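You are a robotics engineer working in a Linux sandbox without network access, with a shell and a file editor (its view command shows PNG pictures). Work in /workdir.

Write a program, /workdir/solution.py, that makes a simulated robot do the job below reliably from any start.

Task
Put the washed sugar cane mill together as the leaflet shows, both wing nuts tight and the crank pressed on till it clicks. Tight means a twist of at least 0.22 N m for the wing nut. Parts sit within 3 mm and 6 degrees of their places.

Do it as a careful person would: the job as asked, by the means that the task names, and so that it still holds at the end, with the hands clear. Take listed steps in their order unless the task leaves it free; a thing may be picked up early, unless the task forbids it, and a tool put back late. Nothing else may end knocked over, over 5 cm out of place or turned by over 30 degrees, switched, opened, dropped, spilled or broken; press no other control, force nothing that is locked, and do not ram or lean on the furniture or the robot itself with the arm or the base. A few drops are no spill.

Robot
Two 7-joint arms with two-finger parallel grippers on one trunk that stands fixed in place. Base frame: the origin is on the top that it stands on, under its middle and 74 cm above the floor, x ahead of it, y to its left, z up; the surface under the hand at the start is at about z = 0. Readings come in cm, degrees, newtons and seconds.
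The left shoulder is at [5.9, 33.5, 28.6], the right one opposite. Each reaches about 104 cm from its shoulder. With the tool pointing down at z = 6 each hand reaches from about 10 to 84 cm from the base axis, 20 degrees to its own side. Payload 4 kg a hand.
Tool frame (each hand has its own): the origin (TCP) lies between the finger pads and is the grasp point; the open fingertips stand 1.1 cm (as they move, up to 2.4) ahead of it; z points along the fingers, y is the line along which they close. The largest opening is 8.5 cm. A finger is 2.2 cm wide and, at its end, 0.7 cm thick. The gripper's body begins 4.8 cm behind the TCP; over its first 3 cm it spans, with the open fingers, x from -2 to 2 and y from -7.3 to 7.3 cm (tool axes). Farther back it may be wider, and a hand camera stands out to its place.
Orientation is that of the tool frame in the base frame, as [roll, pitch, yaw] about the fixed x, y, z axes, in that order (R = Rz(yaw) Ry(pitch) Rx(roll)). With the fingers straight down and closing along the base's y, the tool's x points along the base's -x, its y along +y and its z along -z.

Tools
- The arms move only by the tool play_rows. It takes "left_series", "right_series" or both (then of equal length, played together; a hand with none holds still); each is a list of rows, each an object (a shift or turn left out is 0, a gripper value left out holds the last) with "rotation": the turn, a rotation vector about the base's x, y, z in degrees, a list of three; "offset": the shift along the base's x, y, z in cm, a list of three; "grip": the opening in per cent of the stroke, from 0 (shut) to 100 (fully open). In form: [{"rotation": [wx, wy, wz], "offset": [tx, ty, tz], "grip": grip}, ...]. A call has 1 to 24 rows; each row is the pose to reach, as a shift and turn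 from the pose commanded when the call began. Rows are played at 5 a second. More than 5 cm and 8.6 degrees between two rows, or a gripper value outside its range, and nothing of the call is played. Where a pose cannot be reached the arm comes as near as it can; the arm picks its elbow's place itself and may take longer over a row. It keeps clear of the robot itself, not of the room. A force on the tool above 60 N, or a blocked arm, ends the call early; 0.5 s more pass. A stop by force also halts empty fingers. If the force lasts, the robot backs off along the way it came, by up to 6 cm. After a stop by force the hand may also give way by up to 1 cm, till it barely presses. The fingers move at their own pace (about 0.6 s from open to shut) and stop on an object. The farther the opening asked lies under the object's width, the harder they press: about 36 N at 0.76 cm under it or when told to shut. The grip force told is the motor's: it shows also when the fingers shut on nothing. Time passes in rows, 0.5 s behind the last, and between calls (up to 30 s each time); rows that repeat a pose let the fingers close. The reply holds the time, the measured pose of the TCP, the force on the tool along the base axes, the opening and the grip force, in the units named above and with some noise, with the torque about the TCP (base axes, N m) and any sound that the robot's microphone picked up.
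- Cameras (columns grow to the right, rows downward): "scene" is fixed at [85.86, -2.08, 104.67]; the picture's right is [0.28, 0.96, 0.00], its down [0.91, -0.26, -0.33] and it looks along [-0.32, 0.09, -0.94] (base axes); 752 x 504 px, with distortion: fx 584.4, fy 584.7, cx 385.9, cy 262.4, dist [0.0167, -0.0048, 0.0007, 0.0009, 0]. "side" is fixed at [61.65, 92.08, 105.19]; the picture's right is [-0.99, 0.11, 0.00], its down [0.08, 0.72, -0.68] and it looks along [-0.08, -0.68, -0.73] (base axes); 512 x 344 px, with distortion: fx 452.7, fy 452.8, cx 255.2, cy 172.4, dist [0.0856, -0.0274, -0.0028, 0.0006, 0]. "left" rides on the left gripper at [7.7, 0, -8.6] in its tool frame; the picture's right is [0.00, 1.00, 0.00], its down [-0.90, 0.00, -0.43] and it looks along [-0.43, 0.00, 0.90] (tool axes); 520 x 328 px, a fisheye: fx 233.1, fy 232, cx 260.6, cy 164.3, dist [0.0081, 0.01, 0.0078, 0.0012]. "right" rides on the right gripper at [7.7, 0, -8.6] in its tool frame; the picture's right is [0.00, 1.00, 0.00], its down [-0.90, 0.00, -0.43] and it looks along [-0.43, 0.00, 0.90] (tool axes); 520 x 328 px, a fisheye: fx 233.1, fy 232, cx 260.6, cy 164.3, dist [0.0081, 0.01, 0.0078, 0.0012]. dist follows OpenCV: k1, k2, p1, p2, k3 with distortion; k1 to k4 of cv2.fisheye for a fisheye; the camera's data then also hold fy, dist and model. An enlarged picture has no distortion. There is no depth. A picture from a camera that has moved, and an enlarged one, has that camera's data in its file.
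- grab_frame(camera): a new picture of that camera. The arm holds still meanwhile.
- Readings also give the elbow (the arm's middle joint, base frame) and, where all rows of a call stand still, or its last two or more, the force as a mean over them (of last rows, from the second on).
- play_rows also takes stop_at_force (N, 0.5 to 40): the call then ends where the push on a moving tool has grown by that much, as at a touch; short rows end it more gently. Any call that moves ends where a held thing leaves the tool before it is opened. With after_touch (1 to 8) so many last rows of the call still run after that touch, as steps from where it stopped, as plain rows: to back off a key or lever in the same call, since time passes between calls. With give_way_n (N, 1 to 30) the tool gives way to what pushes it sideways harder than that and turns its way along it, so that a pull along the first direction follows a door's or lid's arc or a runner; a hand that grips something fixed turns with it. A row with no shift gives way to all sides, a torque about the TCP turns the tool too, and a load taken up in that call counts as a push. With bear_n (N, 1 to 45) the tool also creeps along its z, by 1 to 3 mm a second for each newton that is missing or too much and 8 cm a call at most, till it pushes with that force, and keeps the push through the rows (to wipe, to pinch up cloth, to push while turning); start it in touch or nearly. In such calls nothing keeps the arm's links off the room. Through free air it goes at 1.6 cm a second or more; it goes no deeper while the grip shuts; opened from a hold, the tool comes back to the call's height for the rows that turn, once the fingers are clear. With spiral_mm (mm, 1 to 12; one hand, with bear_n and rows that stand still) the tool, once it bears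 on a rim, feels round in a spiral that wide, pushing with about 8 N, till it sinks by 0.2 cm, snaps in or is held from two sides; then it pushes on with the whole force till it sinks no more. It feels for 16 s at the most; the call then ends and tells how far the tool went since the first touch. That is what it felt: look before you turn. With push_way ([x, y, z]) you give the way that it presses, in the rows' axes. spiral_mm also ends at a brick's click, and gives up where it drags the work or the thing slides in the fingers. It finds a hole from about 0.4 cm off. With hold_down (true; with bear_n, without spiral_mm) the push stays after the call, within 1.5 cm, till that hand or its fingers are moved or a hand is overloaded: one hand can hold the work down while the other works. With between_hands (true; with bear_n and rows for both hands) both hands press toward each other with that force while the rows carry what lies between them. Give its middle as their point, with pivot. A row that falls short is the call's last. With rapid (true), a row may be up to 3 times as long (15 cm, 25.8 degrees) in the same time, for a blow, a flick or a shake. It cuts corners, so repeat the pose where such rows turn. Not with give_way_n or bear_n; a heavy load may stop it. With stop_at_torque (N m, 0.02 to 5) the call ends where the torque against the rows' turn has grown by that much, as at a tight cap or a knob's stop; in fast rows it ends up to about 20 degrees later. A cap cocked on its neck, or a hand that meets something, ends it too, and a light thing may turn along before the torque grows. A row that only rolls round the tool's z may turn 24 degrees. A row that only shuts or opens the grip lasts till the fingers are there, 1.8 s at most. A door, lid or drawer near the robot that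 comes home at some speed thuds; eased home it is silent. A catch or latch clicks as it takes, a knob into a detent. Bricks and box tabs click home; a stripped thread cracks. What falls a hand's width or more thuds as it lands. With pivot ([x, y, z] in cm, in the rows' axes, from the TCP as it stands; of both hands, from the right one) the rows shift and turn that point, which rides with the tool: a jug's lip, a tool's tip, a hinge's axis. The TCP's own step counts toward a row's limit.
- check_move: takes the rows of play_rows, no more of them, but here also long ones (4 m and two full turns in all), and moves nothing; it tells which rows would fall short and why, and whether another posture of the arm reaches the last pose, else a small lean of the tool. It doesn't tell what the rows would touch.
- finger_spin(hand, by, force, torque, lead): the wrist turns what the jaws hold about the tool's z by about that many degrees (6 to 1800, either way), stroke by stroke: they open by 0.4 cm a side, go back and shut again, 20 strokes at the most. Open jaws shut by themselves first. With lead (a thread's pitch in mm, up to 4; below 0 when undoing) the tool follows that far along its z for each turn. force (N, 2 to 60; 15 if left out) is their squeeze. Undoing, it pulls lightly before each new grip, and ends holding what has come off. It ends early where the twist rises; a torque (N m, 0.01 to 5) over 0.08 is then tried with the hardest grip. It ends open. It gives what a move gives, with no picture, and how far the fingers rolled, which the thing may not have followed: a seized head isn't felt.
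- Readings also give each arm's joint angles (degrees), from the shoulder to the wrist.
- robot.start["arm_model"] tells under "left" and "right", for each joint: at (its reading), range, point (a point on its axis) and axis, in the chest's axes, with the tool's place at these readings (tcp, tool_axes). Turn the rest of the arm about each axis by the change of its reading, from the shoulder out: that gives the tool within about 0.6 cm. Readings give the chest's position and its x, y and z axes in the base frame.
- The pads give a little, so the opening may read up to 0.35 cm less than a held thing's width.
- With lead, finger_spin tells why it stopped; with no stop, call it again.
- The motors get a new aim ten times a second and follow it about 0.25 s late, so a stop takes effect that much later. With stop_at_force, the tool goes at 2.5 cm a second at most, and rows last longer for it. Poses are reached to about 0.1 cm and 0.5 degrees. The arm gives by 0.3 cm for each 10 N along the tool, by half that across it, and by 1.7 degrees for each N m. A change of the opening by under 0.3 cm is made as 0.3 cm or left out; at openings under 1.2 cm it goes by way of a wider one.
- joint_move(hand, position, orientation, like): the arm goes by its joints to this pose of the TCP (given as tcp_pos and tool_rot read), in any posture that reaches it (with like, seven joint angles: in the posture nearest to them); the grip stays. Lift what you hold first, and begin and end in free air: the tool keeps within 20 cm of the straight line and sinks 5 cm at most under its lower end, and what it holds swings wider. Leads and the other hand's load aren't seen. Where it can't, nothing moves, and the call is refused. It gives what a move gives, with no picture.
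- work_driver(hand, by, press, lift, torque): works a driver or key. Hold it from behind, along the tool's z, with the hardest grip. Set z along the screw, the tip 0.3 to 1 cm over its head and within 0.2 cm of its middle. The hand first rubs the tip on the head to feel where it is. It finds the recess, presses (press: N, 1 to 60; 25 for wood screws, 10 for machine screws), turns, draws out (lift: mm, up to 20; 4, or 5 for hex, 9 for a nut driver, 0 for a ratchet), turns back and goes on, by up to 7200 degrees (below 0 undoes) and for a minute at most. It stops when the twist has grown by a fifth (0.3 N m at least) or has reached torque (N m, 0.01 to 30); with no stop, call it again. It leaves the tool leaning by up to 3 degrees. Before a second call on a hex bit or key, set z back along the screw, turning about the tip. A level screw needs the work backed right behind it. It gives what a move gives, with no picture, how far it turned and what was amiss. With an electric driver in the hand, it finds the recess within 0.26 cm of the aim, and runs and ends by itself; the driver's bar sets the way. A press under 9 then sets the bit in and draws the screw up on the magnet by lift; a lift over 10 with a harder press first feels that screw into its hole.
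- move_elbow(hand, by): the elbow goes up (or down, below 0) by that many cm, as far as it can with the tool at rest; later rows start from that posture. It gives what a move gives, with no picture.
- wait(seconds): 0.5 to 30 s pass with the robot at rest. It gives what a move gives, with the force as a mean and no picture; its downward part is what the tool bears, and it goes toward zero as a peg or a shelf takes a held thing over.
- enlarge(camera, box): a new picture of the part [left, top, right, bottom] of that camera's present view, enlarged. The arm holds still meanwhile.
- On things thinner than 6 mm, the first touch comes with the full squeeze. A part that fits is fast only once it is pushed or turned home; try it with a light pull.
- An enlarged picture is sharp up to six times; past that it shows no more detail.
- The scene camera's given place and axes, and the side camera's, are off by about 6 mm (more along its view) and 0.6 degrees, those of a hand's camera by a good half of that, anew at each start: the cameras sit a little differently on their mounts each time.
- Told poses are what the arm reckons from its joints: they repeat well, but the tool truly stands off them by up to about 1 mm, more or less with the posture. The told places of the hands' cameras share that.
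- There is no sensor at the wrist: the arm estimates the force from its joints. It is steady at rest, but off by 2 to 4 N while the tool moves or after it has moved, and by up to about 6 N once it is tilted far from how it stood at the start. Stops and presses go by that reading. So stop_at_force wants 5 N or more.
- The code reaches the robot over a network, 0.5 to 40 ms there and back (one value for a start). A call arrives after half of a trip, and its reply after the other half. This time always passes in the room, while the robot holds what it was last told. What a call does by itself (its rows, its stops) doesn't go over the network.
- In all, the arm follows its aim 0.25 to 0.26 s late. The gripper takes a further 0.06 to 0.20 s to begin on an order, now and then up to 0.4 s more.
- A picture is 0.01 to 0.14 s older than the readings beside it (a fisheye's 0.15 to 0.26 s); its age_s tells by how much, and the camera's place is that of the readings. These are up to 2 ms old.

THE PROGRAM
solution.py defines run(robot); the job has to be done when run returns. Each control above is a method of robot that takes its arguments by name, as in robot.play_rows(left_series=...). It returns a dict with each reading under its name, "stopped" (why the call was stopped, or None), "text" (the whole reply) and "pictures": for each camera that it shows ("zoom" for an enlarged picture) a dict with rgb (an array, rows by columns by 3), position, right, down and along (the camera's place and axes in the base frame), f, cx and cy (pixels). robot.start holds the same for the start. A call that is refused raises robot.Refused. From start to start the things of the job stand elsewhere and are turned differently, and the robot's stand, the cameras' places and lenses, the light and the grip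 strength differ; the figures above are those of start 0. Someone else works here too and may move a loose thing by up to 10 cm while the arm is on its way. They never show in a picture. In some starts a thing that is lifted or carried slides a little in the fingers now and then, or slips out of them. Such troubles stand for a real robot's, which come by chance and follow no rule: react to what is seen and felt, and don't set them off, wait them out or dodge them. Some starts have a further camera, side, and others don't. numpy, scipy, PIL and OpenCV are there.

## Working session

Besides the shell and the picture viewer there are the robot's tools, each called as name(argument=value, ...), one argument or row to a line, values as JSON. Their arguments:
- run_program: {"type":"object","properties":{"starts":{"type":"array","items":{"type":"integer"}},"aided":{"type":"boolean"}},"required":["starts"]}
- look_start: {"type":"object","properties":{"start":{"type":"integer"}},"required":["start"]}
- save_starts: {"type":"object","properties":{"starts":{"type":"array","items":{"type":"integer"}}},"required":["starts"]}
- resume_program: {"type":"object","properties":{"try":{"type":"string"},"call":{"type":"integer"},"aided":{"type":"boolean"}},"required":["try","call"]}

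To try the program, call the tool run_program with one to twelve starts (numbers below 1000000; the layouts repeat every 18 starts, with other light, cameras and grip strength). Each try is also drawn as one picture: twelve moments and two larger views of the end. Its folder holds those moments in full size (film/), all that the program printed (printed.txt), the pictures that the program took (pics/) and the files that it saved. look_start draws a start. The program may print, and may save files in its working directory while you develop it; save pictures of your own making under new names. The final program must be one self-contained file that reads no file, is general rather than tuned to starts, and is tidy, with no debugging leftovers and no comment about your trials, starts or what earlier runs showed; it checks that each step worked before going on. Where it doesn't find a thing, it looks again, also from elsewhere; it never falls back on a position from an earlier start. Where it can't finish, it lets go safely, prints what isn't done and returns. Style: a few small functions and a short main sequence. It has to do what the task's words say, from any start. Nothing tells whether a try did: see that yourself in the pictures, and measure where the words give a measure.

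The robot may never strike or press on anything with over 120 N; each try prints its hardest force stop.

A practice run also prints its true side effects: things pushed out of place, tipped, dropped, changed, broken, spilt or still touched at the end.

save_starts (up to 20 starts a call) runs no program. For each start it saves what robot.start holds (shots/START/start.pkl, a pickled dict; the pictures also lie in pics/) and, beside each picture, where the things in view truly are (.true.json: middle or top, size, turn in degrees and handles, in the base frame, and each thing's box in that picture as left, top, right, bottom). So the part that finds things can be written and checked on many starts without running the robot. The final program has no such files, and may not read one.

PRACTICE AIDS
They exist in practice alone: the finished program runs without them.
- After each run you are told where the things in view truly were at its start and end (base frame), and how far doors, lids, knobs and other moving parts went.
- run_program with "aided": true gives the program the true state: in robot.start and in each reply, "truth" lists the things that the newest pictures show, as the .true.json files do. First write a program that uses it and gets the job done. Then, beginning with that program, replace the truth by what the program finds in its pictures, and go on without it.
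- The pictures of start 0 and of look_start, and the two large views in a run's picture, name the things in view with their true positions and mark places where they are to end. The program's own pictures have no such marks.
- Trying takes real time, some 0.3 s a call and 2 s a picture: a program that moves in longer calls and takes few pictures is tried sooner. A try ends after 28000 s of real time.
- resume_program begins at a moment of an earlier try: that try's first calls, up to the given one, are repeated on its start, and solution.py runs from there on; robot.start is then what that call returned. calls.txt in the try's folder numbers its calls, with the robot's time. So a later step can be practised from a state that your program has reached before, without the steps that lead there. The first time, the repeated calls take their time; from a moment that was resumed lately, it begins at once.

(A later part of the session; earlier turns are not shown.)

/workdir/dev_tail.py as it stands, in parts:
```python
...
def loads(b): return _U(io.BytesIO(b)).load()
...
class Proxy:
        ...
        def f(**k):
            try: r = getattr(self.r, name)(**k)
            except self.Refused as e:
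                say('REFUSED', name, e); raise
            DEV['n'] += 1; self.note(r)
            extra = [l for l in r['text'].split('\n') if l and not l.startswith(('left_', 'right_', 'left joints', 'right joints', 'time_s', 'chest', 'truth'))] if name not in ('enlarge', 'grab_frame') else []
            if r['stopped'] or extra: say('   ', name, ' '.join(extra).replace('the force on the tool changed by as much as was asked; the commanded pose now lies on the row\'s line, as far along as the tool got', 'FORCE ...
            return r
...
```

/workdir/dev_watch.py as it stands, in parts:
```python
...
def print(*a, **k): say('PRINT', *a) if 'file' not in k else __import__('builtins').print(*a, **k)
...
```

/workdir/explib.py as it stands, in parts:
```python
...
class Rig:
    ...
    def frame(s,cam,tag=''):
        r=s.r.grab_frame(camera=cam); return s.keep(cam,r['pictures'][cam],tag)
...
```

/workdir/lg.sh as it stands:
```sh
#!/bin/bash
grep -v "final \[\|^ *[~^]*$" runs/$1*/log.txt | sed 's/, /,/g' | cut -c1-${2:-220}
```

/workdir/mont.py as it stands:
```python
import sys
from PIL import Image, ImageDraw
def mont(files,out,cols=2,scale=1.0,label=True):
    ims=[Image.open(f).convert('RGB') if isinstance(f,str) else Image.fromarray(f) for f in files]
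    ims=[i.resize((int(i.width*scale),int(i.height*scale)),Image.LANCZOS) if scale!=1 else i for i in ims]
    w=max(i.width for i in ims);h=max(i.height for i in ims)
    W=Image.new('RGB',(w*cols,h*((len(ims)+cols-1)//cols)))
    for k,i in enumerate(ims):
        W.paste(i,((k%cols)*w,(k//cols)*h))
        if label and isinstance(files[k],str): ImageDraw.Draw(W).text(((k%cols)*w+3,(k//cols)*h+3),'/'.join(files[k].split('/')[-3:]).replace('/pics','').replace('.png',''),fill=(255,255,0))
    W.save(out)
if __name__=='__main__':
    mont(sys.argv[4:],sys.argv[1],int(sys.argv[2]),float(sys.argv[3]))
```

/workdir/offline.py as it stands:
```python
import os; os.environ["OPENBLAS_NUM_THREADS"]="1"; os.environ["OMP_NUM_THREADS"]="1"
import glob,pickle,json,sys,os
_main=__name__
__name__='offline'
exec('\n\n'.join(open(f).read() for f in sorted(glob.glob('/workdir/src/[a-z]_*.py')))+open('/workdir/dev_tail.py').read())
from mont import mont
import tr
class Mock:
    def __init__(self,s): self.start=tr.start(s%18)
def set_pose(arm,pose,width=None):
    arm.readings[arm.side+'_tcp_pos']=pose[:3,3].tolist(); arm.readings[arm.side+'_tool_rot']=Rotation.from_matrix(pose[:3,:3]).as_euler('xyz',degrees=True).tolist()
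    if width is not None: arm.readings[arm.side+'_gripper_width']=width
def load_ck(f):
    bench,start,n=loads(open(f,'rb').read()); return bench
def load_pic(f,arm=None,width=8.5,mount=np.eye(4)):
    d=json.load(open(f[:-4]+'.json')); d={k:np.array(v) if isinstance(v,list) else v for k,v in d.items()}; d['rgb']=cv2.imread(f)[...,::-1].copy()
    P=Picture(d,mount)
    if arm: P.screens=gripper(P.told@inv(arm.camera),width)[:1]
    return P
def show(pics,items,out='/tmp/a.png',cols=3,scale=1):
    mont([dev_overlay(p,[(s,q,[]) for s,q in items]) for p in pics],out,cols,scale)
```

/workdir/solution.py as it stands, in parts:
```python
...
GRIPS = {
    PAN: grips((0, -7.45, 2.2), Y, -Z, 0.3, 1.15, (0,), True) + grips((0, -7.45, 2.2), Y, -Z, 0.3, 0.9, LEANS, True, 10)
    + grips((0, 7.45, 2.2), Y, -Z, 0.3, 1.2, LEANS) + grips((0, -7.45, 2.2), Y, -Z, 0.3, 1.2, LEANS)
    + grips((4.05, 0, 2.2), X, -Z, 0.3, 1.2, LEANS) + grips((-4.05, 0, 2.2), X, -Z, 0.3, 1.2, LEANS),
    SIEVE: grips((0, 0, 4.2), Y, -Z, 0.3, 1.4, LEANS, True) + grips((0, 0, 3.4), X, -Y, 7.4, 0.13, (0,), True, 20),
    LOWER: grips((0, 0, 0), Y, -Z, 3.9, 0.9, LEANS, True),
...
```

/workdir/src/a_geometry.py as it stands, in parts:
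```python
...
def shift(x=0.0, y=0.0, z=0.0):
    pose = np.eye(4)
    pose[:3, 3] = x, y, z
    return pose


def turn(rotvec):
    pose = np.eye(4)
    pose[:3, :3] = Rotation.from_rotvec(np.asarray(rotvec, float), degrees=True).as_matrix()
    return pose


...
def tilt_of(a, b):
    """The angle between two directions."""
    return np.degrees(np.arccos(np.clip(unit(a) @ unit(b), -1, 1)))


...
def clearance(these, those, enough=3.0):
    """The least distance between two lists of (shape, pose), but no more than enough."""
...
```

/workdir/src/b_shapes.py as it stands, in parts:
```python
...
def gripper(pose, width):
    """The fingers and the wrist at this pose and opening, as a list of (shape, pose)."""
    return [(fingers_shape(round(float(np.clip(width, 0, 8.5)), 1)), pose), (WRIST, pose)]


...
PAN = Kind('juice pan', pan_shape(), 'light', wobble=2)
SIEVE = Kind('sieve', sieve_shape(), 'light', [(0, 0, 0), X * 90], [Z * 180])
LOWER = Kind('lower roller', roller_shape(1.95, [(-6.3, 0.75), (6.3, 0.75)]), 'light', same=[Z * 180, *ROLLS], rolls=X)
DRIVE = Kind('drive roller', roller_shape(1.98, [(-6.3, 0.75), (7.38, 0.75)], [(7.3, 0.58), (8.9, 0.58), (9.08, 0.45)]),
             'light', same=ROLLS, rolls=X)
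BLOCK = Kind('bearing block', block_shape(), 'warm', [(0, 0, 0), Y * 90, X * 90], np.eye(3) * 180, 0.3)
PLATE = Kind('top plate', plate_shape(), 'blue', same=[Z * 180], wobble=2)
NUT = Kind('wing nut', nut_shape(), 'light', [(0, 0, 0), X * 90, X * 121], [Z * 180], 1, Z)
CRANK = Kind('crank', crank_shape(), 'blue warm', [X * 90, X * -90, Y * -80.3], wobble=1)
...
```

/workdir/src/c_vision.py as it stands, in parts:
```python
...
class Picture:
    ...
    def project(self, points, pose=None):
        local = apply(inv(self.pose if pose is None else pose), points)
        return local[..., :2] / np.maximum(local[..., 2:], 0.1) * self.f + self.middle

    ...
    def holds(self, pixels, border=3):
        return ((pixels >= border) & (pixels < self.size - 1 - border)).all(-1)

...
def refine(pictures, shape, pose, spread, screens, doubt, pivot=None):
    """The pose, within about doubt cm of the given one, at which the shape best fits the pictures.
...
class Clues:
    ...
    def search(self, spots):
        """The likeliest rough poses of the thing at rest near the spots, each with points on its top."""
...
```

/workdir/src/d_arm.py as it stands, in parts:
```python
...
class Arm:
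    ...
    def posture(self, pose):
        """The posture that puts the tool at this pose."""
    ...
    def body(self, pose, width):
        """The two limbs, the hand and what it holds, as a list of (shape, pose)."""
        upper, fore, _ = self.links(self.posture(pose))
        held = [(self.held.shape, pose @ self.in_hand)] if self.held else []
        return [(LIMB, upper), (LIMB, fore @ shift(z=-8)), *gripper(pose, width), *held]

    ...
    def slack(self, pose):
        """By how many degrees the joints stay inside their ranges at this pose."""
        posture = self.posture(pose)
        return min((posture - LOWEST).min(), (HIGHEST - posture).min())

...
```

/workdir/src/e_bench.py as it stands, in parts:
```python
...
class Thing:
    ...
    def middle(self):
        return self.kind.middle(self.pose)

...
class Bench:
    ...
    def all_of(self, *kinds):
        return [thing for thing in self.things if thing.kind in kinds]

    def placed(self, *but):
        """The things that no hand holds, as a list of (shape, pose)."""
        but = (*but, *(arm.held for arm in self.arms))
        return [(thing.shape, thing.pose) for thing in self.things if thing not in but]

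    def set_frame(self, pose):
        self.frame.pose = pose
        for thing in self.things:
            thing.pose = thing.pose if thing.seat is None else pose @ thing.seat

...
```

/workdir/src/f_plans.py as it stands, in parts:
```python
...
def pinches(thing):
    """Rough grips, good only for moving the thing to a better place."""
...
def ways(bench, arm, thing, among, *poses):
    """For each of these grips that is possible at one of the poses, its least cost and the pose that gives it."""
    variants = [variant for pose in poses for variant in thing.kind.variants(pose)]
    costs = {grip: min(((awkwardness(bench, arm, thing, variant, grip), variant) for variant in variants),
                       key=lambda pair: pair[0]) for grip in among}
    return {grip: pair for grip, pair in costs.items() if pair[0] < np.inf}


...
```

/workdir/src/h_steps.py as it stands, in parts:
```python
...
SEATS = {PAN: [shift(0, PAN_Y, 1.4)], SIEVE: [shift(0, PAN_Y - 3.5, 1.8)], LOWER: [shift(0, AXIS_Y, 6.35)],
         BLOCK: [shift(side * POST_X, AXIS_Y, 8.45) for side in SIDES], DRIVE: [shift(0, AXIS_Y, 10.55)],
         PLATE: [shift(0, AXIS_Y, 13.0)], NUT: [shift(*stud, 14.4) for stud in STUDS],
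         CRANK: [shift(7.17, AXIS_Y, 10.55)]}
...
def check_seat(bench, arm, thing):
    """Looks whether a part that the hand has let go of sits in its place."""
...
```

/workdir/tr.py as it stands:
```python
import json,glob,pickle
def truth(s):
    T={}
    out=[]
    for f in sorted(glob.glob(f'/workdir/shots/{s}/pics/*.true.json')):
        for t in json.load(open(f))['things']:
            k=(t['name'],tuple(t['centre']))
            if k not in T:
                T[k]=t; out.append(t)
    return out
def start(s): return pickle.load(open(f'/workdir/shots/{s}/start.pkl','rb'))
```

```bash
cd /workdir && (timeout 570 python3 t_plan.py all 0 1 2 3 4 5 6 7 8 > /tmp/p1.txt 2>&1 & timeout 570 python3 t_plan.py all 11 9 10 12 13 14 15 16 17 > /tmp/p2.txt 2>&1; wait); cat /tmp/p1.txt /tmp/p2.txt | sed 's/np.float64//g; s/H-.*rows/rows/'
```

```text
<string>:735: UserWarning: Gimbal lock detected. Setting third angle to zero since it is not possible to uniquely determine all angles.
0 yaw 117 | pan r1(59) | sieve r0(27) | roller l1(76) | block r0(74) | block r0(91) | roller l1(49) | plate r0(37) | nut r3(109) | nut lP@50,17(374) l3(90) | crank l0(119) rows 1064 slack (3, 'left', [-60.0, 30.0, 137.0, 34.0, 20.0, 128.0])
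1 yaw 69 | pan r1(61) | sieve r0(26) | roller l0(44) | block r0(78) | block r0(77) | roller l1(34) | plate r0(41) | nut lP@53,46(399) l3(93) | nut l0(40) | crank l0(95) rows 989 slack (8, 'right', [8.0, 29.0, 115.0, -45.0, 22.0, 78.0])
2 yaw 128 | pan r0(59) | sieve r1(28) | roller l1(78) | block r0(75) | block r0(75) | roller l5(77) | plate r0(32) | nut r3(84) | nut lP@47,15(394) l3(93) | crank l0(121) rows 1112 slack (3, 'left', [-18.0, 40.0, 137.0, 32.0, 33.0, 4.0])
3 yaw 164 | pan r6(116) | sieve r0(38) | roller l2(83) | block r0(74) | block r0(74) | roller l1(48) | plate r0(30) | nut r3(122) | nut r0(40) | crank l3(160) rows 1068 slack (5, 'left', [-36.0, 32.0, 135.0, 48.0, 21.0, 39.0])
4 yaw 102 | pan r0(63) | sieve r0(28) | roller l1(41) | block r0(71) | block r0(72) | roller l1(33) | plate r0(48) | nut lP@50,49(295) l3(91) | nut l2@36,6(122) r3(86) | crank l0(97) rows 1157 slack (7, 'right', [-6.0, 24.0, 120.0, 44.0, 21.0, -76.0])
5 yaw 99 | pan r0(71) | sieve r0(27) | roller l0(45) | block l19@53,-27(169) r0(72) | block r0(75) | roller l1(33) | plate r0(30) | nut lP@48,56(281) l3(89) | nut l3@50,-18(112) r3(90) | crank l0(96) rows 1299 slack (11, 'right', [3.0, 26.0, 115.0, 42.0, 25.0, -78.0])
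6 yaw 127 | pan r0(60) | sieve r0(28) | roller l2(78) | block r0(75) | block r0(86) | roller l1(52) | plate r0(32) | nut lP@51,15(381 3s) l3(89) | nut r0(39) | crank l0(120) rows 1037 slack (5, 'left', [-78.0, 31.0, 135.0, 27.0, 23.0, -54.0])
7 yaw 73 | pan r1(62) | sieve r0(26) | roller l0(44) | block r0(76) | block r0(74) | roller l1(34) | plate r0(42) | nut lP@52,49(286) l3(91) | nut l3(180) | crank l0(96) rows 1033 slack (6, 'right', [18.0, 24.0, 119.0, -42.0, 20.0, 70.0])
8 yaw 97 | pan r1(68) | sieve r0(26) | roller l0(45) | block r1(93) | block r0(82) | roller l1(40) | plate r0(39) | nut l3(82) | nut l3@45,-14(119) r3(93) | crank l0(98) rows 1074 slack (3, 'left', [-10.0, 47.0, 58.0, 1.0, 17.0, 19.0])
<string>:735: UserWarning: Gimbal lock detected. Setting third angle to zero since it is not possible to uniquely determine all angles.
11 yaw 125 | pan r3(75) | sieve r1(27) | roller l1(75) | block r0(73) | block r0(72) | roller l5(76) | plate r0(32) | nut r3(93) | nut lP@51,16(314 9s) lP@51,16(181 11s) lP@51,16(181 10s) lP@51,16(181 11s) lP@51,16(181 11s) !!! the wing nut does not come to lie so that it can be fitted @[51. 16.  1.] | crank l0(118) rows 1103 slack (3, 'left', [-13.0, 40.0, 137.0, 29.0, 33.0, 3.0])
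9 yaw 140 | pan r1(64) | sieve r0(27) | roller l1(70) | block r0(72) | block r4@54,-40(139 3s) r0(71) | roller l1(45) | plate r0(31) | nut r3(93) | nut r3(102) | crank l0(124) rows 1104 slack (4, 'left', [-54.0, 30.0, 136.0, 30.0, 22.0, -55.0])
10 yaw 126 | pan r1(67) | sieve r0(28) | roller l1(75) | block r15@54,-41(297) r0(71) | block r0(71) | roller l1(50) | plate r1(29) | nut r2(125) | nut r3(98) | crank l0(119) rows 1128 slack (2, 'right', [42.0, 34.0, 94.0, -46.0, 110.0, 83.0])
12 yaw 153 | pan r1(73) | sieve r0(26) | roller l2(83) | block r0(73) | block r0(85) | roller l5(78) | plate r1(28) | nut r3(89) | nut r3(87) | crank l0(122) rows 1084 slack (5, 'right', [7.0, 68.0, 27.0, 1.0, 87.0, -44.0])
13 yaw 110 | pan r0(72) | sieve r0(27) | roller l1(64) | block r0(74) | block r0(74) | roller l5(77) | plate r0(32) | nut r3(93) | nut lP@28,-6(437) r3(194) | crank l0(115) rows 1113 slack (1, 'right', [25.0, 24.0, 93.0, 61.0, 111.0, 19.0])
14 yaw 112 | pan r1(74) | sieve r0(27) | roller l1(41) | block r0(75) | block r0(76) | roller l1(35) | plate r2(73) | nut lP@51,52(427) l3(87) | nut l0(42) | crank l0(97) rows 980 slack (6, 'left', [-5.0, 2.0, 134.0, 2.0, 34.0, -6.0])
15 yaw 152 | pan r5(112) | sieve r0(28) | roller l1(78) | block r0(76) | block r0(76) | roller l5(76) | plate r1(29) | nut lP@51,15(377) l3(90) | nut r3(89) | crank l0(120) rows 1097 slack (6, 'left', [-14.0, 35.0, 134.0, -41.0, 32.0, -107.0])
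16 yaw 109 | pan r1(61) | sieve r0(34) | roller l1(41) | block r0(78) | block r0(75) | roller l1(33) | plate r0(37) | nut l3(89) | nut lP@46,58(437) l2(105) | crank l0(97) rows 1052 slack (2, 'left', [-77.0, 65.0, 66.0, 72.0, 110.0, -134.0])
17 yaw 126 | pan r9(191) | sieve r0(28) | roller l2(78) | block r15@53,-43(196) r0(71) | block r0(74) | roller l1(49) | plate r0(31) | nut r3(96) | nut r3(116) | crank l0(120) rows 1147 slack (3, 'right', [-12.0, 48.0, 88.0, 69.0, 109.0, 40.0])
```

```bash
cd /workdir && cat > /tmp/t5.py <<'E'
exec(open('/workdir/offline.py').read())
for s in range(18):
    b=load_ck(f'benches/{s}.pkl'); b.misses=[]
    for kind in (PAN,SIEVE,LOWER,BLOCK,DRIVE,PLATE):
        for thing,seat in zip(b.all_of(kind),SEATS[kind]): thing.seat=seat
    b.set_frame(b.frame.pose)
    n1,n2=b.all_of(NUT); out=[]
    for k,seat in enumerate(SEATS[NUT]):
        n2.seat=shift(z=-0.6)@SEATS[NUT][1-k]; b.set_frame(b.frame.pose)
        for arm in b.arms:
            best=(-99,)
            for yaw in range(0,360,10):
                for g in GRIPS[NUT][2:]:
                    pose=b.frame.pose@seat@turn(Z*yaw); tool=pose@g.pose
                    sl=min(arm.slack(tool),arm.slack(tool@shift(z=-4.5)),arm.slack(shift(z=5)@tool))
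                    if sl>best[0] and clearance(gripper(tool,4.7)+arm.body(tool,0)[:2],b.placed(n1)+b.fixtures[:1],1)>0.1: best=(round(sl),int(tool[2,0].round()),arm.posture(tool).round().astype(int).tolist())
            out.append(f'{k}{arm.side[0]} {best[0]}'+(f' {best[1:]}' if s==11 else ''))
    print(s,' | '.join(out))
print(tr.start(0)['arm_model']['left']['range'])
E
python3 /tmp/t5.py 2>&1 | grep -v Gimbal
```

```text
0 0l 4 | 0r 21 | 1l 21 | 1r 14
1 0l 12 | 0r 20 | 1l 22 | 1r 18
2 0l 9 | 0r 20 | 1l 20 | 1r 21
3 0l 24 | 0r 15 | 1l 22 | 1r 17
4 0l -22 | 0r 21 | 1l 22 | 1r 2
5 0l -1 | 0r 21 | 1l 20 | 1r 3
6 0l 11 | 0r 20 | 1l 20 | 1r 17
7 0l 11 | 0r 19 | 1l 21 | 1r 15
8 0l -5 | 0r 21 | 1l 20 | 1r 8
9 0l 18 | 0r 19 | 1l 21 | 1r 13
10 0l 20 | 0r 19 | 1l 21 | 1r 21
11 0l 15 (-1, [-80, 64, 122, 114, 93, -6]) | 0r 21 (-1, [78, 64, 116, -77, 90, -1]) | 1l 20 (-1, [1, 64, 117, -84, 90, 1]) | 1r 7 (1, [82, 69, 84, -66, 102, 155])
12 0l 22 | 0r 16 | 1l 20 | 1r 20
13 0l 11 | 0r 19 | 1l 20 | 1r 21
14 0l -3 | 0r 21 | 1l 19 | 1r -8
15 0l 22 | 0r 16 | 1l 21 | 1r 20
16 0l 5 | 0r 21 | 1l 21 | 1r -13
17 0l 23 | 0r 21 | 1l 21 | 1r 21
[[-175.0, 175.0], [-126.0, 126.0], [-175.0, 175.0], [2.0, 145.0], [-175.0, 175.0], [-117.0, 117.0], [-175.0, 175.0]]
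```

```bash
cd /workdir && cat > /tmp/t6.py <<'E'
exec(open('/workdir/offline.py').read())
for s in range(18):
    b=load_ck(f'benches/{s}.pkl'); b.misses=[]
    print(s,[(n.middle.round(1).tolist(),round(tilt_of(n.pose[:3,2],Z))) for n in b.all_of(NUT)],[(t['centre'],t['tilt']) for t in tr.truth(s) if 'nut' in t['name']])
b=load_ck(f'benches/11.pkl'); b.misses=[]
n=b.all_of(NUT)[1]
w=ways(b,b.left,n,pinches(n),n.pose)
for g,(c,p) in sorted(w.items(),key=lambda i:i[1][0])[:30]:
    print(round(c),round(g.width,2),'close',g.pose[:3,1].round(2),'appr',g.pose[:3,2].round(2),'lean',round(tilt_of((p@g.pose)[:3,2],-Z)))
E
python3 /tmp/t6.py 2>&1 | grep -v Gimbal
```

```text
0 [([30.7, 30.6, 1.6], 90), ([25.3, 28.7, 1.6], 90)] [([25.3, 28.7, 1.6], 90), ([30.7, 30.6, 1.6], 90)]
1 [([63.8, 38.9, 0.7], 121), ([57.4, 34.2, 1.9], 0)] [([57.4, 34.2, 1.9], 0), ([63.8, 38.9, 0.7], 120)]
2 [([25.7, 29.9, 1.6], 90), ([23.7, 37.7, 0.8], 90)] [([25.7, 29.9, 1.6], 90), ([23.7, 37.7, 0.8], 90)]
3 [([23.4, 27.1, 1.6], 90), ([23.3, 32.2, 1.9], 0)] [([23.4, 27.1, 1.6], 90), ([23.3, 32.2, 1.9], 0)]
4 [([55.3, 31.5, 1.6], 90), ([56.9, 41.3, 0.8], 90)] [([55.3, 31.5, 1.6], 90), ([56.9, 41.3, 0.8], 90)]
5 [([58.5, 38.0, 1.6], 90), ([55.2, 50.2, 0.8], 90)] [([58.5, 38.0, 1.6], 90), ([55.2, 50.2, 0.8], 90)]
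6 [([22.1, 37.0, 0.8], 90), ([23.3, 24.8, 1.9], 0)] [([23.3, 24.8, 1.9], 0), ([22.1, 37.0, 0.8], 90)]
7 [([61.0, 30.4, 1.6], 90), ([59.5, 41.0, 0.8], 90)] [([61.0, 30.4, 1.6], 90), ([59.5, 41.0, 0.8], 90)]
8 [([55.5, 53.9, 1.6], 90), ([48.5, 49.3, 1.6], 89)] [([48.5, 49.3, 1.5], 90), ([55.5, 53.9, 1.5], 90)]
9 [([24.2, 26.9, 1.6], 90), ([28.1, 30.9, 1.6], 90)] [([24.2, 26.9, 1.6], 90), ([28.1, 30.9, 1.6], 90)]
10 [([29.0, 24.5, 1.6], 90), ([21.3, 35.8, 0.8], 90)] [([29.0, 24.5, 1.6], 90), ([21.3, 35.8, 0.8], 90)]
11 [([25.2, 27.6, 1.6], 90), ([22.3, 38.2, 0.7], 121)] [([25.2, 27.6, 1.6], 90), ([22.3, 38.2, 0.8], 90)]
12 [([28.7, 28.3, 1.6], 90), ([23.8, 32.2, 1.6], 90)] [([28.7, 28.3, 1.6], 90), ([23.8, 32.2, 1.6], 90)]
13 [([23.9, 27.4, 1.6], 90), ([21.3, 36.2, 0.8], 90)] [([23.9, 27.4, 1.6], 90), ([21.3, 36.2, 0.8], 90)]
14 [([53.8, 43.5, 0.8], 90), ([52.2, 38.8, 1.9], 0)] [([52.2, 38.8, 1.9], 0), ([53.8, 43.5, 0.8], 89)]
15 [([20.1, 39.8, 0.8], 90), ([27.0, 30.8, 1.6], 90)] [([27.0, 30.8, 1.6], 90), ([20.1, 39.8, 0.8], 90)]
16 [([54.3, 44.2, 1.6], 89), ([54.2, 49.0, 0.8], 90)] [([54.3, 44.2, 1.5], 90), ([54.2, 49.0, 1.6], 90)]
17 [([30.5, 31.5, 1.6], 90), ([24.9, 25.4, 1.6], 90)] [([24.9, 25.4, 1.6], 90), ([30.5, 31.5, 1.6], 90)]
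169 2.82 close [0.26 0.49 0.83] appr [-0.48 -0.68  0.55] lean 30
173 3.19 close [0.71 0.36 0.61] appr [-0.35 -0.56  0.75] lean 30
173 3.08 close [0.5  0.44 0.74] appr [-0.43 -0.62  0.66] lean 30
174 3.34 close [0.87 0.26 0.43] appr [-0.25 -0.52  0.81] lean 30
175 3.2 close [ 0.87 -0.26 -0.43] appr [ 0.25 -0.52  0.81] lean 30
175 3.07 close [ 0.71 -0.36 -0.61] appr [ 0.35 -0.56  0.75] lean 30
175 3.42 close [0.97 0.13 0.22] appr [-0.13 -0.5   0.86] lean 30
177 3.39 close [ 0.97 -0.13 -0.22] appr [ 0.13 -0.5   0.86] lean 30
180 3.54 close [1. 0. 0.] appr [ 0.   -0.49  0.87] lean 30
205 3.05 close [1. 0. 0.] appr [ 0.   -0.49  0.87] lean 30
205 2.99 close [ 0.97 -0.13 -0.22] appr [ 0.13 -0.5   0.86] lean 30
206 2.7 close [0.26 0.49 0.83] appr [-0.48 -0.68  0.55] lean 30
208 3.18 close [0.97 0.13 0.22] appr [-0.13 -0.5   0.86] lean 30
209 3.02 close [ 0.87 -0.26 -0.43] appr [ 0.25 -0.52  0.81] lean 30
210 3.18 close [0.87 0.26 0.43] appr [-0.25 -0.52  0.81] lean 30
211 2.93 close [ 0.71 -0.36 -0.61] appr [ 0.35 -0.56  0.75] lean 30
212 3.17 close [0.71 0.36 0.61] appr [-0.35 -0.56  0.75] lean 30
213 3.08 close [0.5  0.44 0.74] appr [-0.43 -0.62  0.66] lean 30
215 1.67 close [0.5  0.44 0.74] appr [-0.43 -0.62  0.66] lean 30
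216 1.54 close [0.26 0.49 0.83] appr [-0.48 -0.68  0.55] lean 30
221 1.77 close [ 0.71 -0.36 -0.61] appr [ 0.35 -0.56  0.75] lean 30
232 2.37 close [ 0.97 -0.13 -0.22] appr [ 0.13 -0.5   0.86] lean 30
233 2.48 close [1. 0. 0.] appr [ 0.   -0.49  0.87] lean 30
233 2.51 close [0.97 0.13 0.22] appr [-0.13 -0.5   0.86] lean 30
235 2.37 close [ 0.87 -0.26 -0.43] appr [ 0.25 -0.52  0.81] lean 30
240 2.68 close [0.87 0.26 0.43] appr [-0.25 -0.52  0.81] lean 30
248 2.89 close [0.71 0.36 0.61] appr [-0.35 -0.56  0.75] lean 30
```

```bash
cd /workdir && python3 - <<'E'
import re,glob,collections,numpy as np
R=collections.defaultdict(list)
for run in sorted(glob.glob('runs/029*')+glob.glob('runs/030*')):
    L=[l for l in open(run+'/log.txt') if 'check_seat' in l and 'moved' in l]
    for a,b in zip(L[::2],L[1::2]):
        k=re.search(r"\['(.*?)'\]",a).group(1)
        g=lambda l:(np.array(eval(re.search(r'moved (\[.*?\])',l).group(1))),float(re.search(r'share ([\d.]+)',l).group(1)),re.search(r'fig (\d+)',l).group(1))
        (ma,sa,f),(mb,sb,_)=g(a),g(b)
        R[k].append(f"{run[-2:]}:{f} {sa:.2f}/{sb:.2f} d{np.linalg.norm(ma[:3]):.2f}/{np.linalg.norm(mb[:3]):.2f} a{np.linalg.norm(mb[3:]):.0f}")
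for k,v in R.items(): print(k); print('  '+'\n  '.join(' | '.join(v[i:i+5]) for i in range(0,len(v),5)))
E
python3 - <<'E'
import glob,cv2,numpy as np
fs=sorted(glob.glob('/workdir/runs/030_start45/d*check_seat.jpg'))[::2]
ims=[cv2.resize(cv2.imread(f),(390,390),interpolation=cv2.INTER_AREA) for f in fs]; ims+= [ims[0]*0]*(12-len(ims))
cv2.imwrite('/tmp/a.png',np.vstack([np.hstack(ims[i:i+4]) for i in (0,4,8)]))
E
```

```text
juice pan
  36:21 0.71/0.72 d0.10/0.09 a1 | 37:21 0.80/0.78 d0.14/0.13 a0 | 38:21 0.78/0.78 d0.01/0.05 a1 | 39:15 0.83/0.79 d0.03/0.03 a1 | 40:15 0.72/0.74 d0.12/0.13 a1
  42:13 0.75/0.76 d0.04/0.05 a1 | 43:13 0.73/0.73 d0.05/0.07 a1 | 44:15 0.76/0.77 d0.06/0.07 a0 | 45:13 0.71/0.72 d0.06/0.08 a0 | 46:13 0.85/0.84 d0.04/0.04 a0
  47:16 0.76/0.76 d0.12/0.15 a2
sieve
  36:33 0.74/0.78 d0.05/0.09 a1 | 37:33 0.81/0.77 d0.08/0.09 a1 | 38:33 0.72/0.78 d0.03/0.30 a2 | 39:24 0.83/0.89 d0.16/0.34 a1 | 40:24 0.68/0.72 d0.06/0.09 a1
  42:22 0.69/0.72 d0.02/0.22 a1 | 43:22 0.82/0.81 d0.08/0.12 a1 | 44:24 0.72/0.72 d0.05/0.05 a0 | 45:22 0.76/0.80 d0.08/0.29 a1 | 46:22 0.73/0.83 d0.07/0.34 a2
  47:25 0.75/0.74 d0.02/0.07 a2
lower roller
  36:45 0.57/0.59 d0.05/0.09 a0 | 37:45 0.76/0.77 d0.09/0.09 a1 | 38:58 0.64/0.62 d0.04/0.15 a1 | 39:35 0.57/0.59 d0.06/0.32 a2 | 40:33 0.65/0.67 d0.07/0.12 a1
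  42:33 0.60/0.65 d0.05/0.38 a3 | 43:31 0.78/0.79 d0.03/0.04 a2 | 44:33 0.75/0.73 d0.05/0.05 a1 | 45:31 0.67/0.69 d0.10/0.12 a1 | 46:33 0.45/0.60 d0.09/0.21 a0
  47:34 0.65/0.66 d0.05/0.08 a1
bearing block
  36:60 0.59/0.53 d0.16/0.17 a1 | 36:74 0.66/0.54 d0.04/0.12 a1 | 37:57 0.68/0.57 d0.04/0.13 a1 | 37:69 0.65/0.59 d0.03/0.19 a1 | 38:70 0.80/0.70 d0.05/0.16 a1
  38:85 0.74/0.64 d0.09/0.11 a1 | 39:44 0.50/0.78 d0.01/0.17 a1 | 39:55 0.72/0.75 d0.13/0.31 a0 | 40:42 0.60/0.76 d0.04/0.15 a1 | 40:51 0.72/0.71 d0.16/0.15 a1
  42:42 0.54/0.60 d0.01/0.16 a1 | 42:51 0.73/0.67 d0.01/0.31 a2 | 43:40 0.47/0.60 d0.05/0.28 a0 | 43:49 0.65/0.58 d0.04/0.10 a1 | 44:44 0.55/0.72 d0.01/0.16 a1
  44:53 0.77/0.77 d0.11/0.10 a1 | 45:42 0.77/0.61 d0.03/0.18 a1 | 45:51 0.73/0.64 d0.06/0.12 a1 | 46:48 0.76/0.67 d0.06/0.09 a0 | 46:57 0.74/0.51 d0.07/0.14 a0
  47:43 0.63/0.64 d0.12/0.10 a1 | 47:52 0.64/0.64 d0.07/0.06 a1
drive roller
  36:86 0.61/0.74 d0.04/0.27 a2 | 37:81 0.68/0.71 d0.14/0.21 a0 | 38:97 0.50/0.63 d0.01/0.10 a3 | 39:64 0.65/0.64 d0.17/0.23 a0 | 40:60 0.64/0.76 d0.11/0.26 a3
  42:60 0.67/0.71 d0.13/0.17 a3 | 43:58 0.64/0.70 d0.05/0.26 a2 | 44:62 0.72/0.76 d0.18/0.26 a1 | 45:62 0.55/0.59 d0.11/0.06 a3 | 46:66 0.64/0.71 d0.18/0.25 a2
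  47:61 0.58/0.66 d0.03/0.06 a3
top plate
  36:98 0.75/0.66 d0.02/0.23 a2 | 37:93 0.81/0.65 d0.03/0.21 a0 | 38:109 0.79/0.77 d0.05/0.18 a1 | 39:73 0.79/0.75 d0.04/0.16 a2 | 40:69 0.76/0.76 d0.04/0.06 a1
  42:69 0.74/0.79 d0.07/0.09 a1 | 43:67 0.78/0.70 d0.09/0.29 a2 | 44:71 0.75/0.82 d0.04/0.07 a1 | 45:71 0.84/0.87 d0.08/0.11 a1 | 46:75 0.87/0.87 d0.04/0.04 a0
  47:70 0.73/0.82 d0.02/0.11 a1
wing nut
  37:105 0.75/0.78 d0.05/0.17 a1 | 37:120 0.80/0.80 d0.09/0.17 a2 | 38:121 0.78/0.74 d0.06/0.35 a1 | 38:136 0.70/0.77 d0.03/0.15 a1 | 39:82 0.73/0.75 d0.05/0.12 a1
  39:92 0.69/0.75 d0.08/0.18 a1 | 40:80 0.72/0.81 d0.06/0.17 a3 | 40:97 0.65/0.80 d0.05/0.21 a2 | 42:80 0.78/0.77 d0.07/0.12 a1 | 42:92 0.70/0.78 d0.04/0.18 a1
  44:80 0.73/0.80 d0.05/0.22 a1 | 44:93 0.78/0.79 d0.07/0.11 a1 | 45:82 0.62/0.76 d0.06/0.17 a4 | 45:96 0.74/0.73 d0.07/0.09 a0 | 47:82 0.63/0.66 d0.05/0.13 a1
  47:101 0.74/0.75 d0.06/0.14 a1
crank
  38:157 0.83/0.87 d0.14/0.27 a1 | 44:113 0.83/0.83 d0.15/0.19 a1 | 45:112 0.73/0.82 d0.06/0.25 a1
```

View /tmp/a.png

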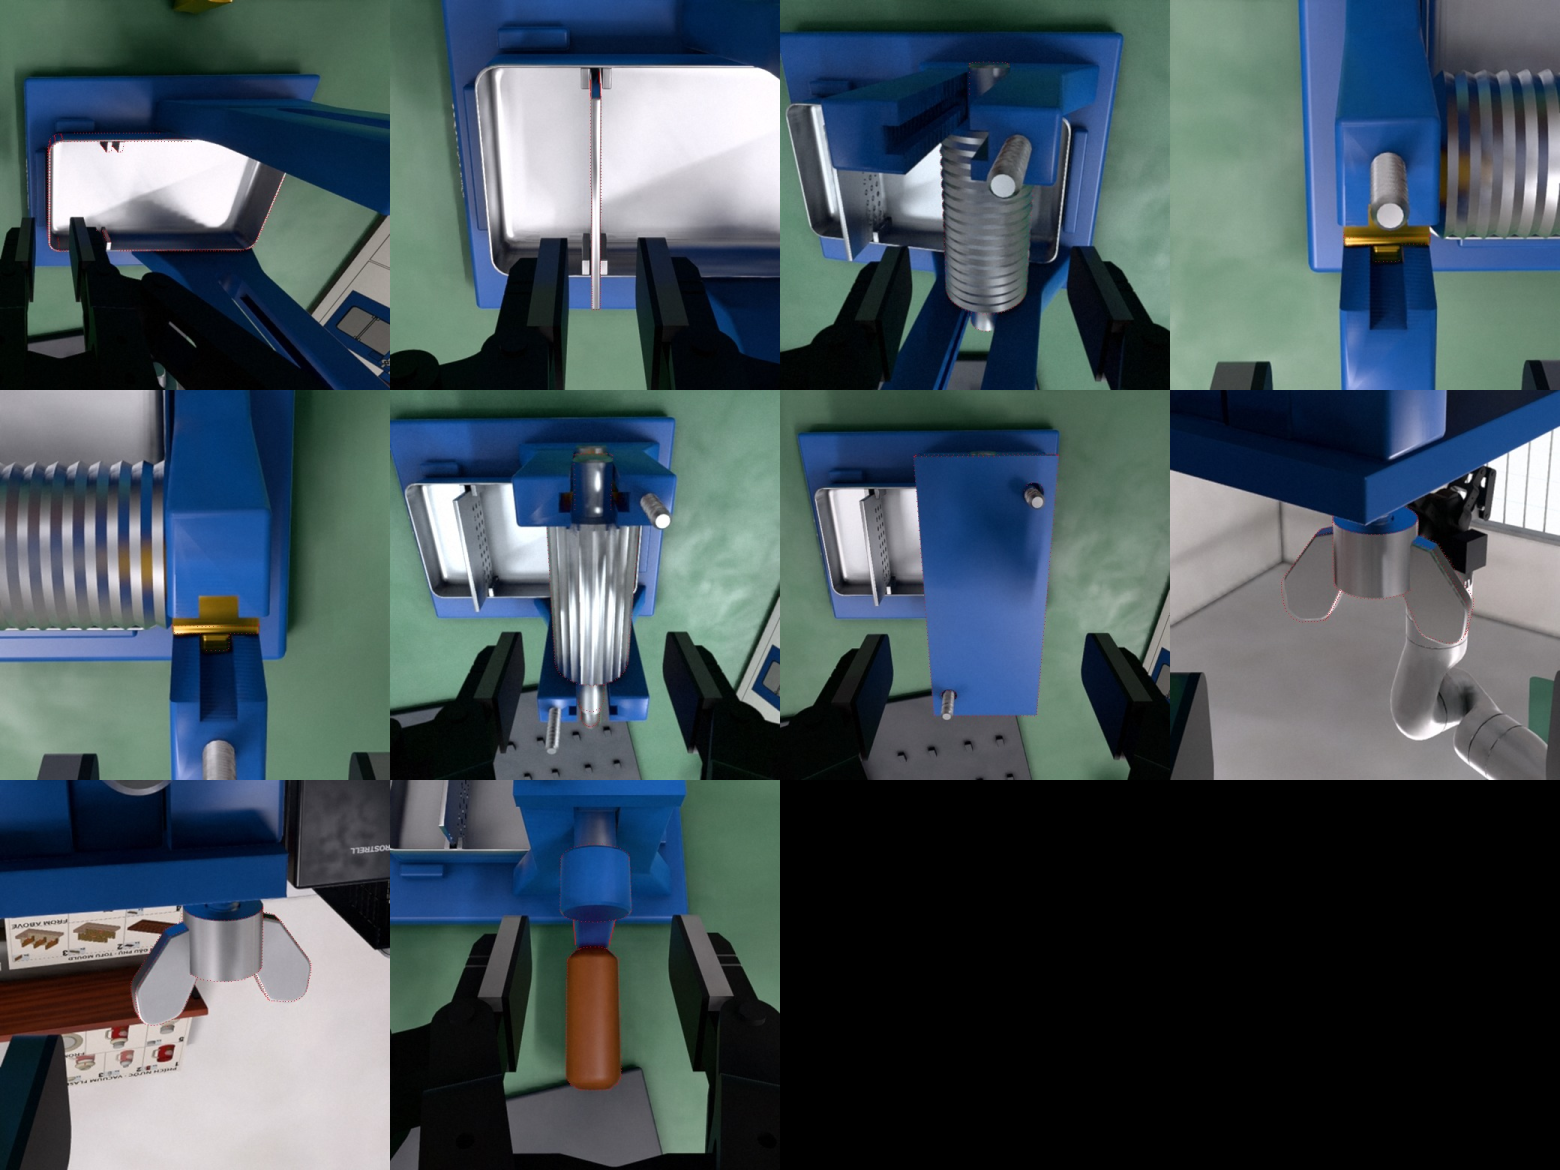

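```bash
cd /workdir && cat > /tmp/t7.py <<'E'
exec(open('/workdir/offline.py').read())
import collections
R=collections.defaultdict(list)
KS={k.shape:k for k in (PAN,SIEVE,LOWER,BLOCK,DRIVE,PLATE,NUT,CRANK)}
def test(pic,shape,pose,screens):
    near=refine([pic],shape,pose,[0.15,0.15,0.1,0.5,0.5,1],screens,0.5)
    far=refine([pic],shape,pose,[0.3,0.3,0.8,3,3,3],screens,1.5)
    k=KS[shape]
    return near[1],far[1],np.linalg.norm(k.middle(far[0])-k.middle(pose))
for run in sys.argv[1:]:
    fs=sorted(glob.glob(f'runs/{run}/d*check_seat.jpg'))[::2]
    D=[loads(open(f"runs/{run}/f{f.split('_')[2]}.pkl",'rb').read()) for f in fs]
    for i,(pics,shape,pose,spread,screens,*_) in enumerate(D):
        n=KS[shape].name
        R[n,'in'].append(test(pics[0],shape,pose,screens))
        R[n,'up.7'].append(test(pics[0],shape,shift(z=-0.7)@pose,screens))
        R[n,'up2'].append(test(pics[0],shape,shift(z=-2)@pose,screens))
        if i and pics[0].holds(D[i-1][0][0].project(KS[shape].middle(pose))): R[n,'absent'].append(test(D[i-1][0][0],shape,pose,screens))
pickle.dump(dict(R),open(f'/tmp/r_{sys.argv[1]}.pkl','wb'))
E
(timeout 570 python3 /tmp/t7.py 029_start36 029_start37 029_start38 030_start39 030_start40 & timeout 570 python3 /tmp/t7.py 030_start42 030_start43 030_start44 030_start45 030_start47; wait); python3 - <<'E'
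import pickle,numpy as np
a,b=(pickle.load(open(f'/tmp/r_{n}.pkl','rb')) for n in ('029_start36','030_start42'))
for k in a:
    v=np.array(a[k]+b.get(k,[])); f=lambda x: f'{x.min():.2f} {np.median(x):.2f} {x.max():.2f}'
    print(k,len(v),'near',f(v[:,0]),'far',f(v[:,1]),'d',f(v[:,2]))
E
```

```text
('juice pan', 'in') 10 near 0.71 0.76 0.83 far 0.72 0.76 0.79 d 0.03 0.07 0.16
('juice pan', 'up.7') 10 near 0.49 0.66 0.74 far 0.72 0.75 0.79 d 0.47 0.68 0.74
('juice pan', 'up2') 10 near 0.56 0.66 0.70 far 0.54 0.64 0.68 d 0.11 0.38 0.73
('sieve', 'in') 10 near 0.66 0.76 0.85 far 0.72 0.76 0.89 d 0.07 0.11 0.34
('sieve', 'up.7') 10 near 0.68 0.75 0.84 far 0.72 0.76 0.82 d 0.41 0.55 0.68
('sieve', 'up2') 10 near 0.68 0.80 0.90 far 0.69 0.78 0.91 d 0.02 0.18 0.51
('sieve', 'absent') 10 near 0.02 0.09 0.14 far 0.02 0.16 0.25 d 0.07 0.65 0.91
('lower roller', 'in') 10 near 0.51 0.67 0.78 far 0.58 0.67 0.80 d 0.05 0.11 0.38
('lower roller', 'up.7') 10 near 0.37 0.52 0.65 far 0.52 0.67 0.79 d 0.58 0.71 0.82
('lower roller', 'up2') 10 near 0.16 0.35 0.49 far 0.51 0.65 0.79 d 1.79 1.88 2.10
('bearing block', 'in') 20 near 0.46 0.67 0.81 far 0.53 0.63 0.78 d 0.09 0.17 0.35
('bearing block', 'up.7') 20 near 0.00 0.09 0.43 far 0.00 0.12 0.76 d 0.00 0.02 0.92
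('bearing block', 'up2') 20 near 0.00 0.00 0.19 far 0.00 0.00 0.18 d 0.00 0.00 0.22
('bearing block', 'absent') 10 near 0.23 0.39 0.44 far 0.29 0.37 0.49 d 0.11 0.38 0.81
('drive roller', 'in') 10 near 0.57 0.67 0.76 far 0.59 0.70 0.76 d 0.06 0.17 0.28
('drive roller', 'up.7') 10 near 0.47 0.59 0.68 far 0.59 0.70 0.76 d 0.67 0.75 0.88
('drive roller', 'up2') 10 near 0.48 0.58 0.66 far 0.58 0.68 0.76 d 0.27 2.03 2.15
('top plate', 'in') 10 near 0.76 0.80 0.87 far 0.65 0.76 0.87 d 0.06 0.12 0.29
('top plate', 'up.7') 10 near 0.33 0.44 0.49 far 0.65 0.75 0.87 d 0.62 0.81 0.96
('top plate', 'up2') 10 near 0.19 0.51 0.58 far 0.65 0.77 0.87 d 1.91 2.11 2.25
('top plate', 'absent') 10 near 0.12 0.33 0.41 far 0.24 0.45 0.58 d 0.35 0.89 1.82
('wing nut', 'in') 16 near 0.66 0.75 0.82 far 0.66 0.77 0.81 d 0.09 0.17 0.36
('wing nut', 'up.7') 16 near 0.08 0.17 0.65 far 0.16 0.54 0.80 d 0.52 0.68 1.16
('wing nut', 'up2') 16 near 0.09 0.27 0.40 far 0.09 0.27 0.41 d 0.09 0.30 0.74
('wing nut', 'absent') 15 near 0.00 0.08 0.31 far 0.00 0.12 0.31 d 0.00 0.37 1.19
('crank', 'in') 3 near 0.83 0.84 0.87 far 0.82 0.83 0.87 d 0.19 0.26 0.27
('crank', 'up.7') 3 near 0.41 0.71 0.75 far 0.80 0.83 0.87 d 0.42 0.52 0.67
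('crank', 'up2') 3 near 0.26 0.38 0.40 far 0.79 0.83 0.86 d 1.65 1.77 1.95
```

```bash
cd /workdir && for r in 029_start36 029_start37 029_start38 030_start39 030_start40 030_start42 030_start43 030_start44 030_start45 030_start46 030_start47; do echo == $r; ./lg.sh $r 150 | grep "taken\|left the\|SLIDE\|thud" | grep -B1 "left the\|SLIDE\|thud" | grep -v "^--\|PRINT" | sed 's/ force.*//; s/; the commanded.*//' ; done
```

```text
== 029_start36
== 029_start37
[638 728s] taken crank width 2.59
[640 733s]     play_rows stopped in row 17 (left hand): the held thing left the tool
[681 762s] taken crank width 2.56
[710 820s]     play_rows stopped in row 7 (right hand): the held thing left the tool
== 029_start38
== 030_start39
[100 297s] taken juice pan width 0.33
[101 302s] SLIDE juice pan [-0.02,-0.05,0.2] down in tool [-0.2,-0.0,1.0] at [48.0,3.0,27.0] 164.0 1 go
[137 337s] taken sieve width 0.3
[138 340s] SLIDE sieve [0.05,0.05,0.38] down in tool [0.0,0.0,1.0] at [47.0,-1.0,22.0] 164.0 0 go
[172 388s] taken lower roller width 3.96
[178 396s] SLIDE lower roller [0.13,0.05,0.27] down in tool [0.2,-0.0,1.0] at [46.0,-8.0,16.0] 167.0 84 line_up
[244 476s] taken bearing block width 1.81
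[249 483s] SLIDE bearing block [0.08,-0.02,0.21] down in tool [-0.0,-0.0,1.0] at [50.0,-10.0,18.0] 164.0 0 line_up
[315 553s] taken top plate width 5.59
[316 556s] SLIDE top plate [0.01,-0.12,0.65] down in tool [-0.0,0.0,1.0] at [45.0,-8.0,20.0] 164.0 0 go
== 030_start40
[80 219s] SLIDE juice pan [0.09,0.09,0.3] down in tool [0.0,-0.0,1.0] at [43.0,-40.0,7.0] 90.0 2 take
[689 1032s] taken crank width 2.59
[713 1057s] SLIDE crank [0.62,0.0,1.63] down in tool [0.5,0.0,0.9] at [55.0,51.0,6.0] -120.0 33 take
[713 1057s] taken crank width 2.57
[714 1060s] SLIDE crank [1.41,-0.07,1.42] down in tool [-0.6,-0.4,0.7] at [52.0,12.0,24.0] -83.0 126 go
[720 1072s] SLIDE crank [1.19,-0.01,-2.14] down in tool [-0.0,-0.0,1.0] at [46.0,4.0,12.0] -82.0 135 line_up
[724 1077s] SLIDE crank [-0.4,0.01,-0.03] down in tool [-0.0,-0.0,1.0] at [46.0,4.0,15.0] -82.0 131 free_hands
== 030_start42
[79 274s] SLIDE juice pan [-0.06,-0.03,0.2] down in tool [-0.0,-0.0,1.0] at [70.0,-32.0,7.0] -41.0 1 take
[218 420s] taken bearing block width 1.8
[221 424s] SLIDE bearing block [-0.21,0.0,-0.01] down in tool [-0.0,-0.0,1.0] at [46.0,-11.0,21.0] 127.0 3 go
== 030_start43
[80 308s] taken juice pan width 0.29
[83 314s] SLIDE juice pan [-0.04,0.0,0.22] down in tool [-0.0,-0.0,1.0] at [59.0,-7.0,20.0] 73.0 1 go
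== 030_start44
[253 428s] taken bearing block width 1.8
[254 432s] SLIDE bearing block [-0.04,-0.12,0.32] down in tool [0.0,-0.0,1.0] at [44.0,4.0,21.0] -84.0 1 go
[498 777s] taken wing nut width 3.53
[500 784s]     play_rows stopped in row 9 (left hand): the held thing left the tool
[675 1031s] taken crank width 2.59
[676 1033s]     play_rows stopped in row 13 (left hand): the held thing left the tool
[724 1081s] taken crank width 2.59
[725 1084s] SLIDE crank [-0.17,-0.07,0.24] down in tool [-0.6,-0.3,0.7] at [54.0,44.0,8.0] 67.0 20 go
== 030_start45
[78 253s] taken juice pan width 0.29
[80 260s] SLIDE juice pan [0.1,0.01,0.25] down in tool [0.0,0.0,1.0] at [50.0,2.0,20.0] 140.0 1 go
[678 1035s] taken crank width 2.61
[679 1042s] SLIDE crank [-0.18,0.08,0.3] down in tool [-0.1,-0.1,1.0] at [63.0,-3.0,10.0] -72.0 67 go
[702 1062s] taken crank width 2.55
[704 1070s] SLIDE crank [0.02,-0.09,0.24] down in tool [-0.8,-0.0,0.6] at [33.0,2.0,27.0] -32.0 94 go
[726 1121s] SLIDE crank [0.06,0.01,0.21] down in tool [-0.7,-0.0,0.7] at [35.0,-0.0,12.0] 36.0 90 press_on
== 030_start46
[79 289s] taken juice pan width 0.31
[80 293s] SLIDE juice pan [0.09,-0.02,0.2] down in tool [-0.2,-0.0,1.0] at [54.0,1.0,22.0] 125.0 1 go
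== 030_start47
[77 271s]     play_rows stopped in row 4 (right hand): the held thing left the tool
[97 291s] taken juice pan width 0.29
[98 294s] SLIDE juice pan [0.02,-0.12,0.2] down in tool [0.0,0.0,1.0] at [51.0,3.0,22.0] 125.0 2 go
[170 364s] taken lower roller width 4.01
[172 370s] SLIDE lower roller [0.37,-0.0,0.26] down in tool [0.0,0.2,1.0] at [41.0,-4.0,20.0] 35.0 90 go
[305 507s] taken top plate width 5.6
[308 514s] SLIDE top plate [-0.06,0.07,0.43] down in tool [0.0,-0.0,1.0] at [42.0,-4.0,20.0] -55.0 1 go
[347 553s]     play_rows stopped in row 4 (right hand): the held thing left the tool
[541 812s] taken wing nut width 3.51
[551 823s]     play_rows heard: thud stopped in row 3 (left hand): FORCE
[581 846s] taken wing nut width 0.4
[582 848s] SLIDE wing nut [0.02,0.02,0.24] down in tool [0.0,-0.0,1.0] at [40.0,1.0,21.0] 135.0 1 go
[725 1065s] taken crank width 2.6
[727 1073s] SLIDE crank [-0.02,0.05,0.26] down in tool [0.8,-0.1,0.6] at [51.0,-49.0,9.0] 177.0 12 go
[749 1090s] SLIDE crank [0.54,-0.03,1.68] down in tool [0.5,0.0,0.9] at [56.0,-48.0,6.0] -175.0 33 take
[749 1090s] taken crank width 2.56
[750 1094s] SLIDE crank [2.0,-0.02,1.76] down in tool [0.3,-0.8,0.6] at [75.0,-27.0,44.0] -48.0 78 go
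[755 1100s] SLIDE crank [-0.2,-0.08,-0.08] down in tool [-0.8,0.0,0.6] at [34.0,7.0,27.0] -54.0 147 press_on
[757 1106s] SLIDE crank [0.99,0.09,-2.08] down in tool [0.1,-0.0,1.0] at [35.0,6.0,12.0] -58.0 125 line_up
[763 1118s] SLIDE crank [-1.64,0.02,-0.23] down in tool [-0.1,-0.6,0.8] at [71.0,-18.0,35.0] -12.0 115 go
```

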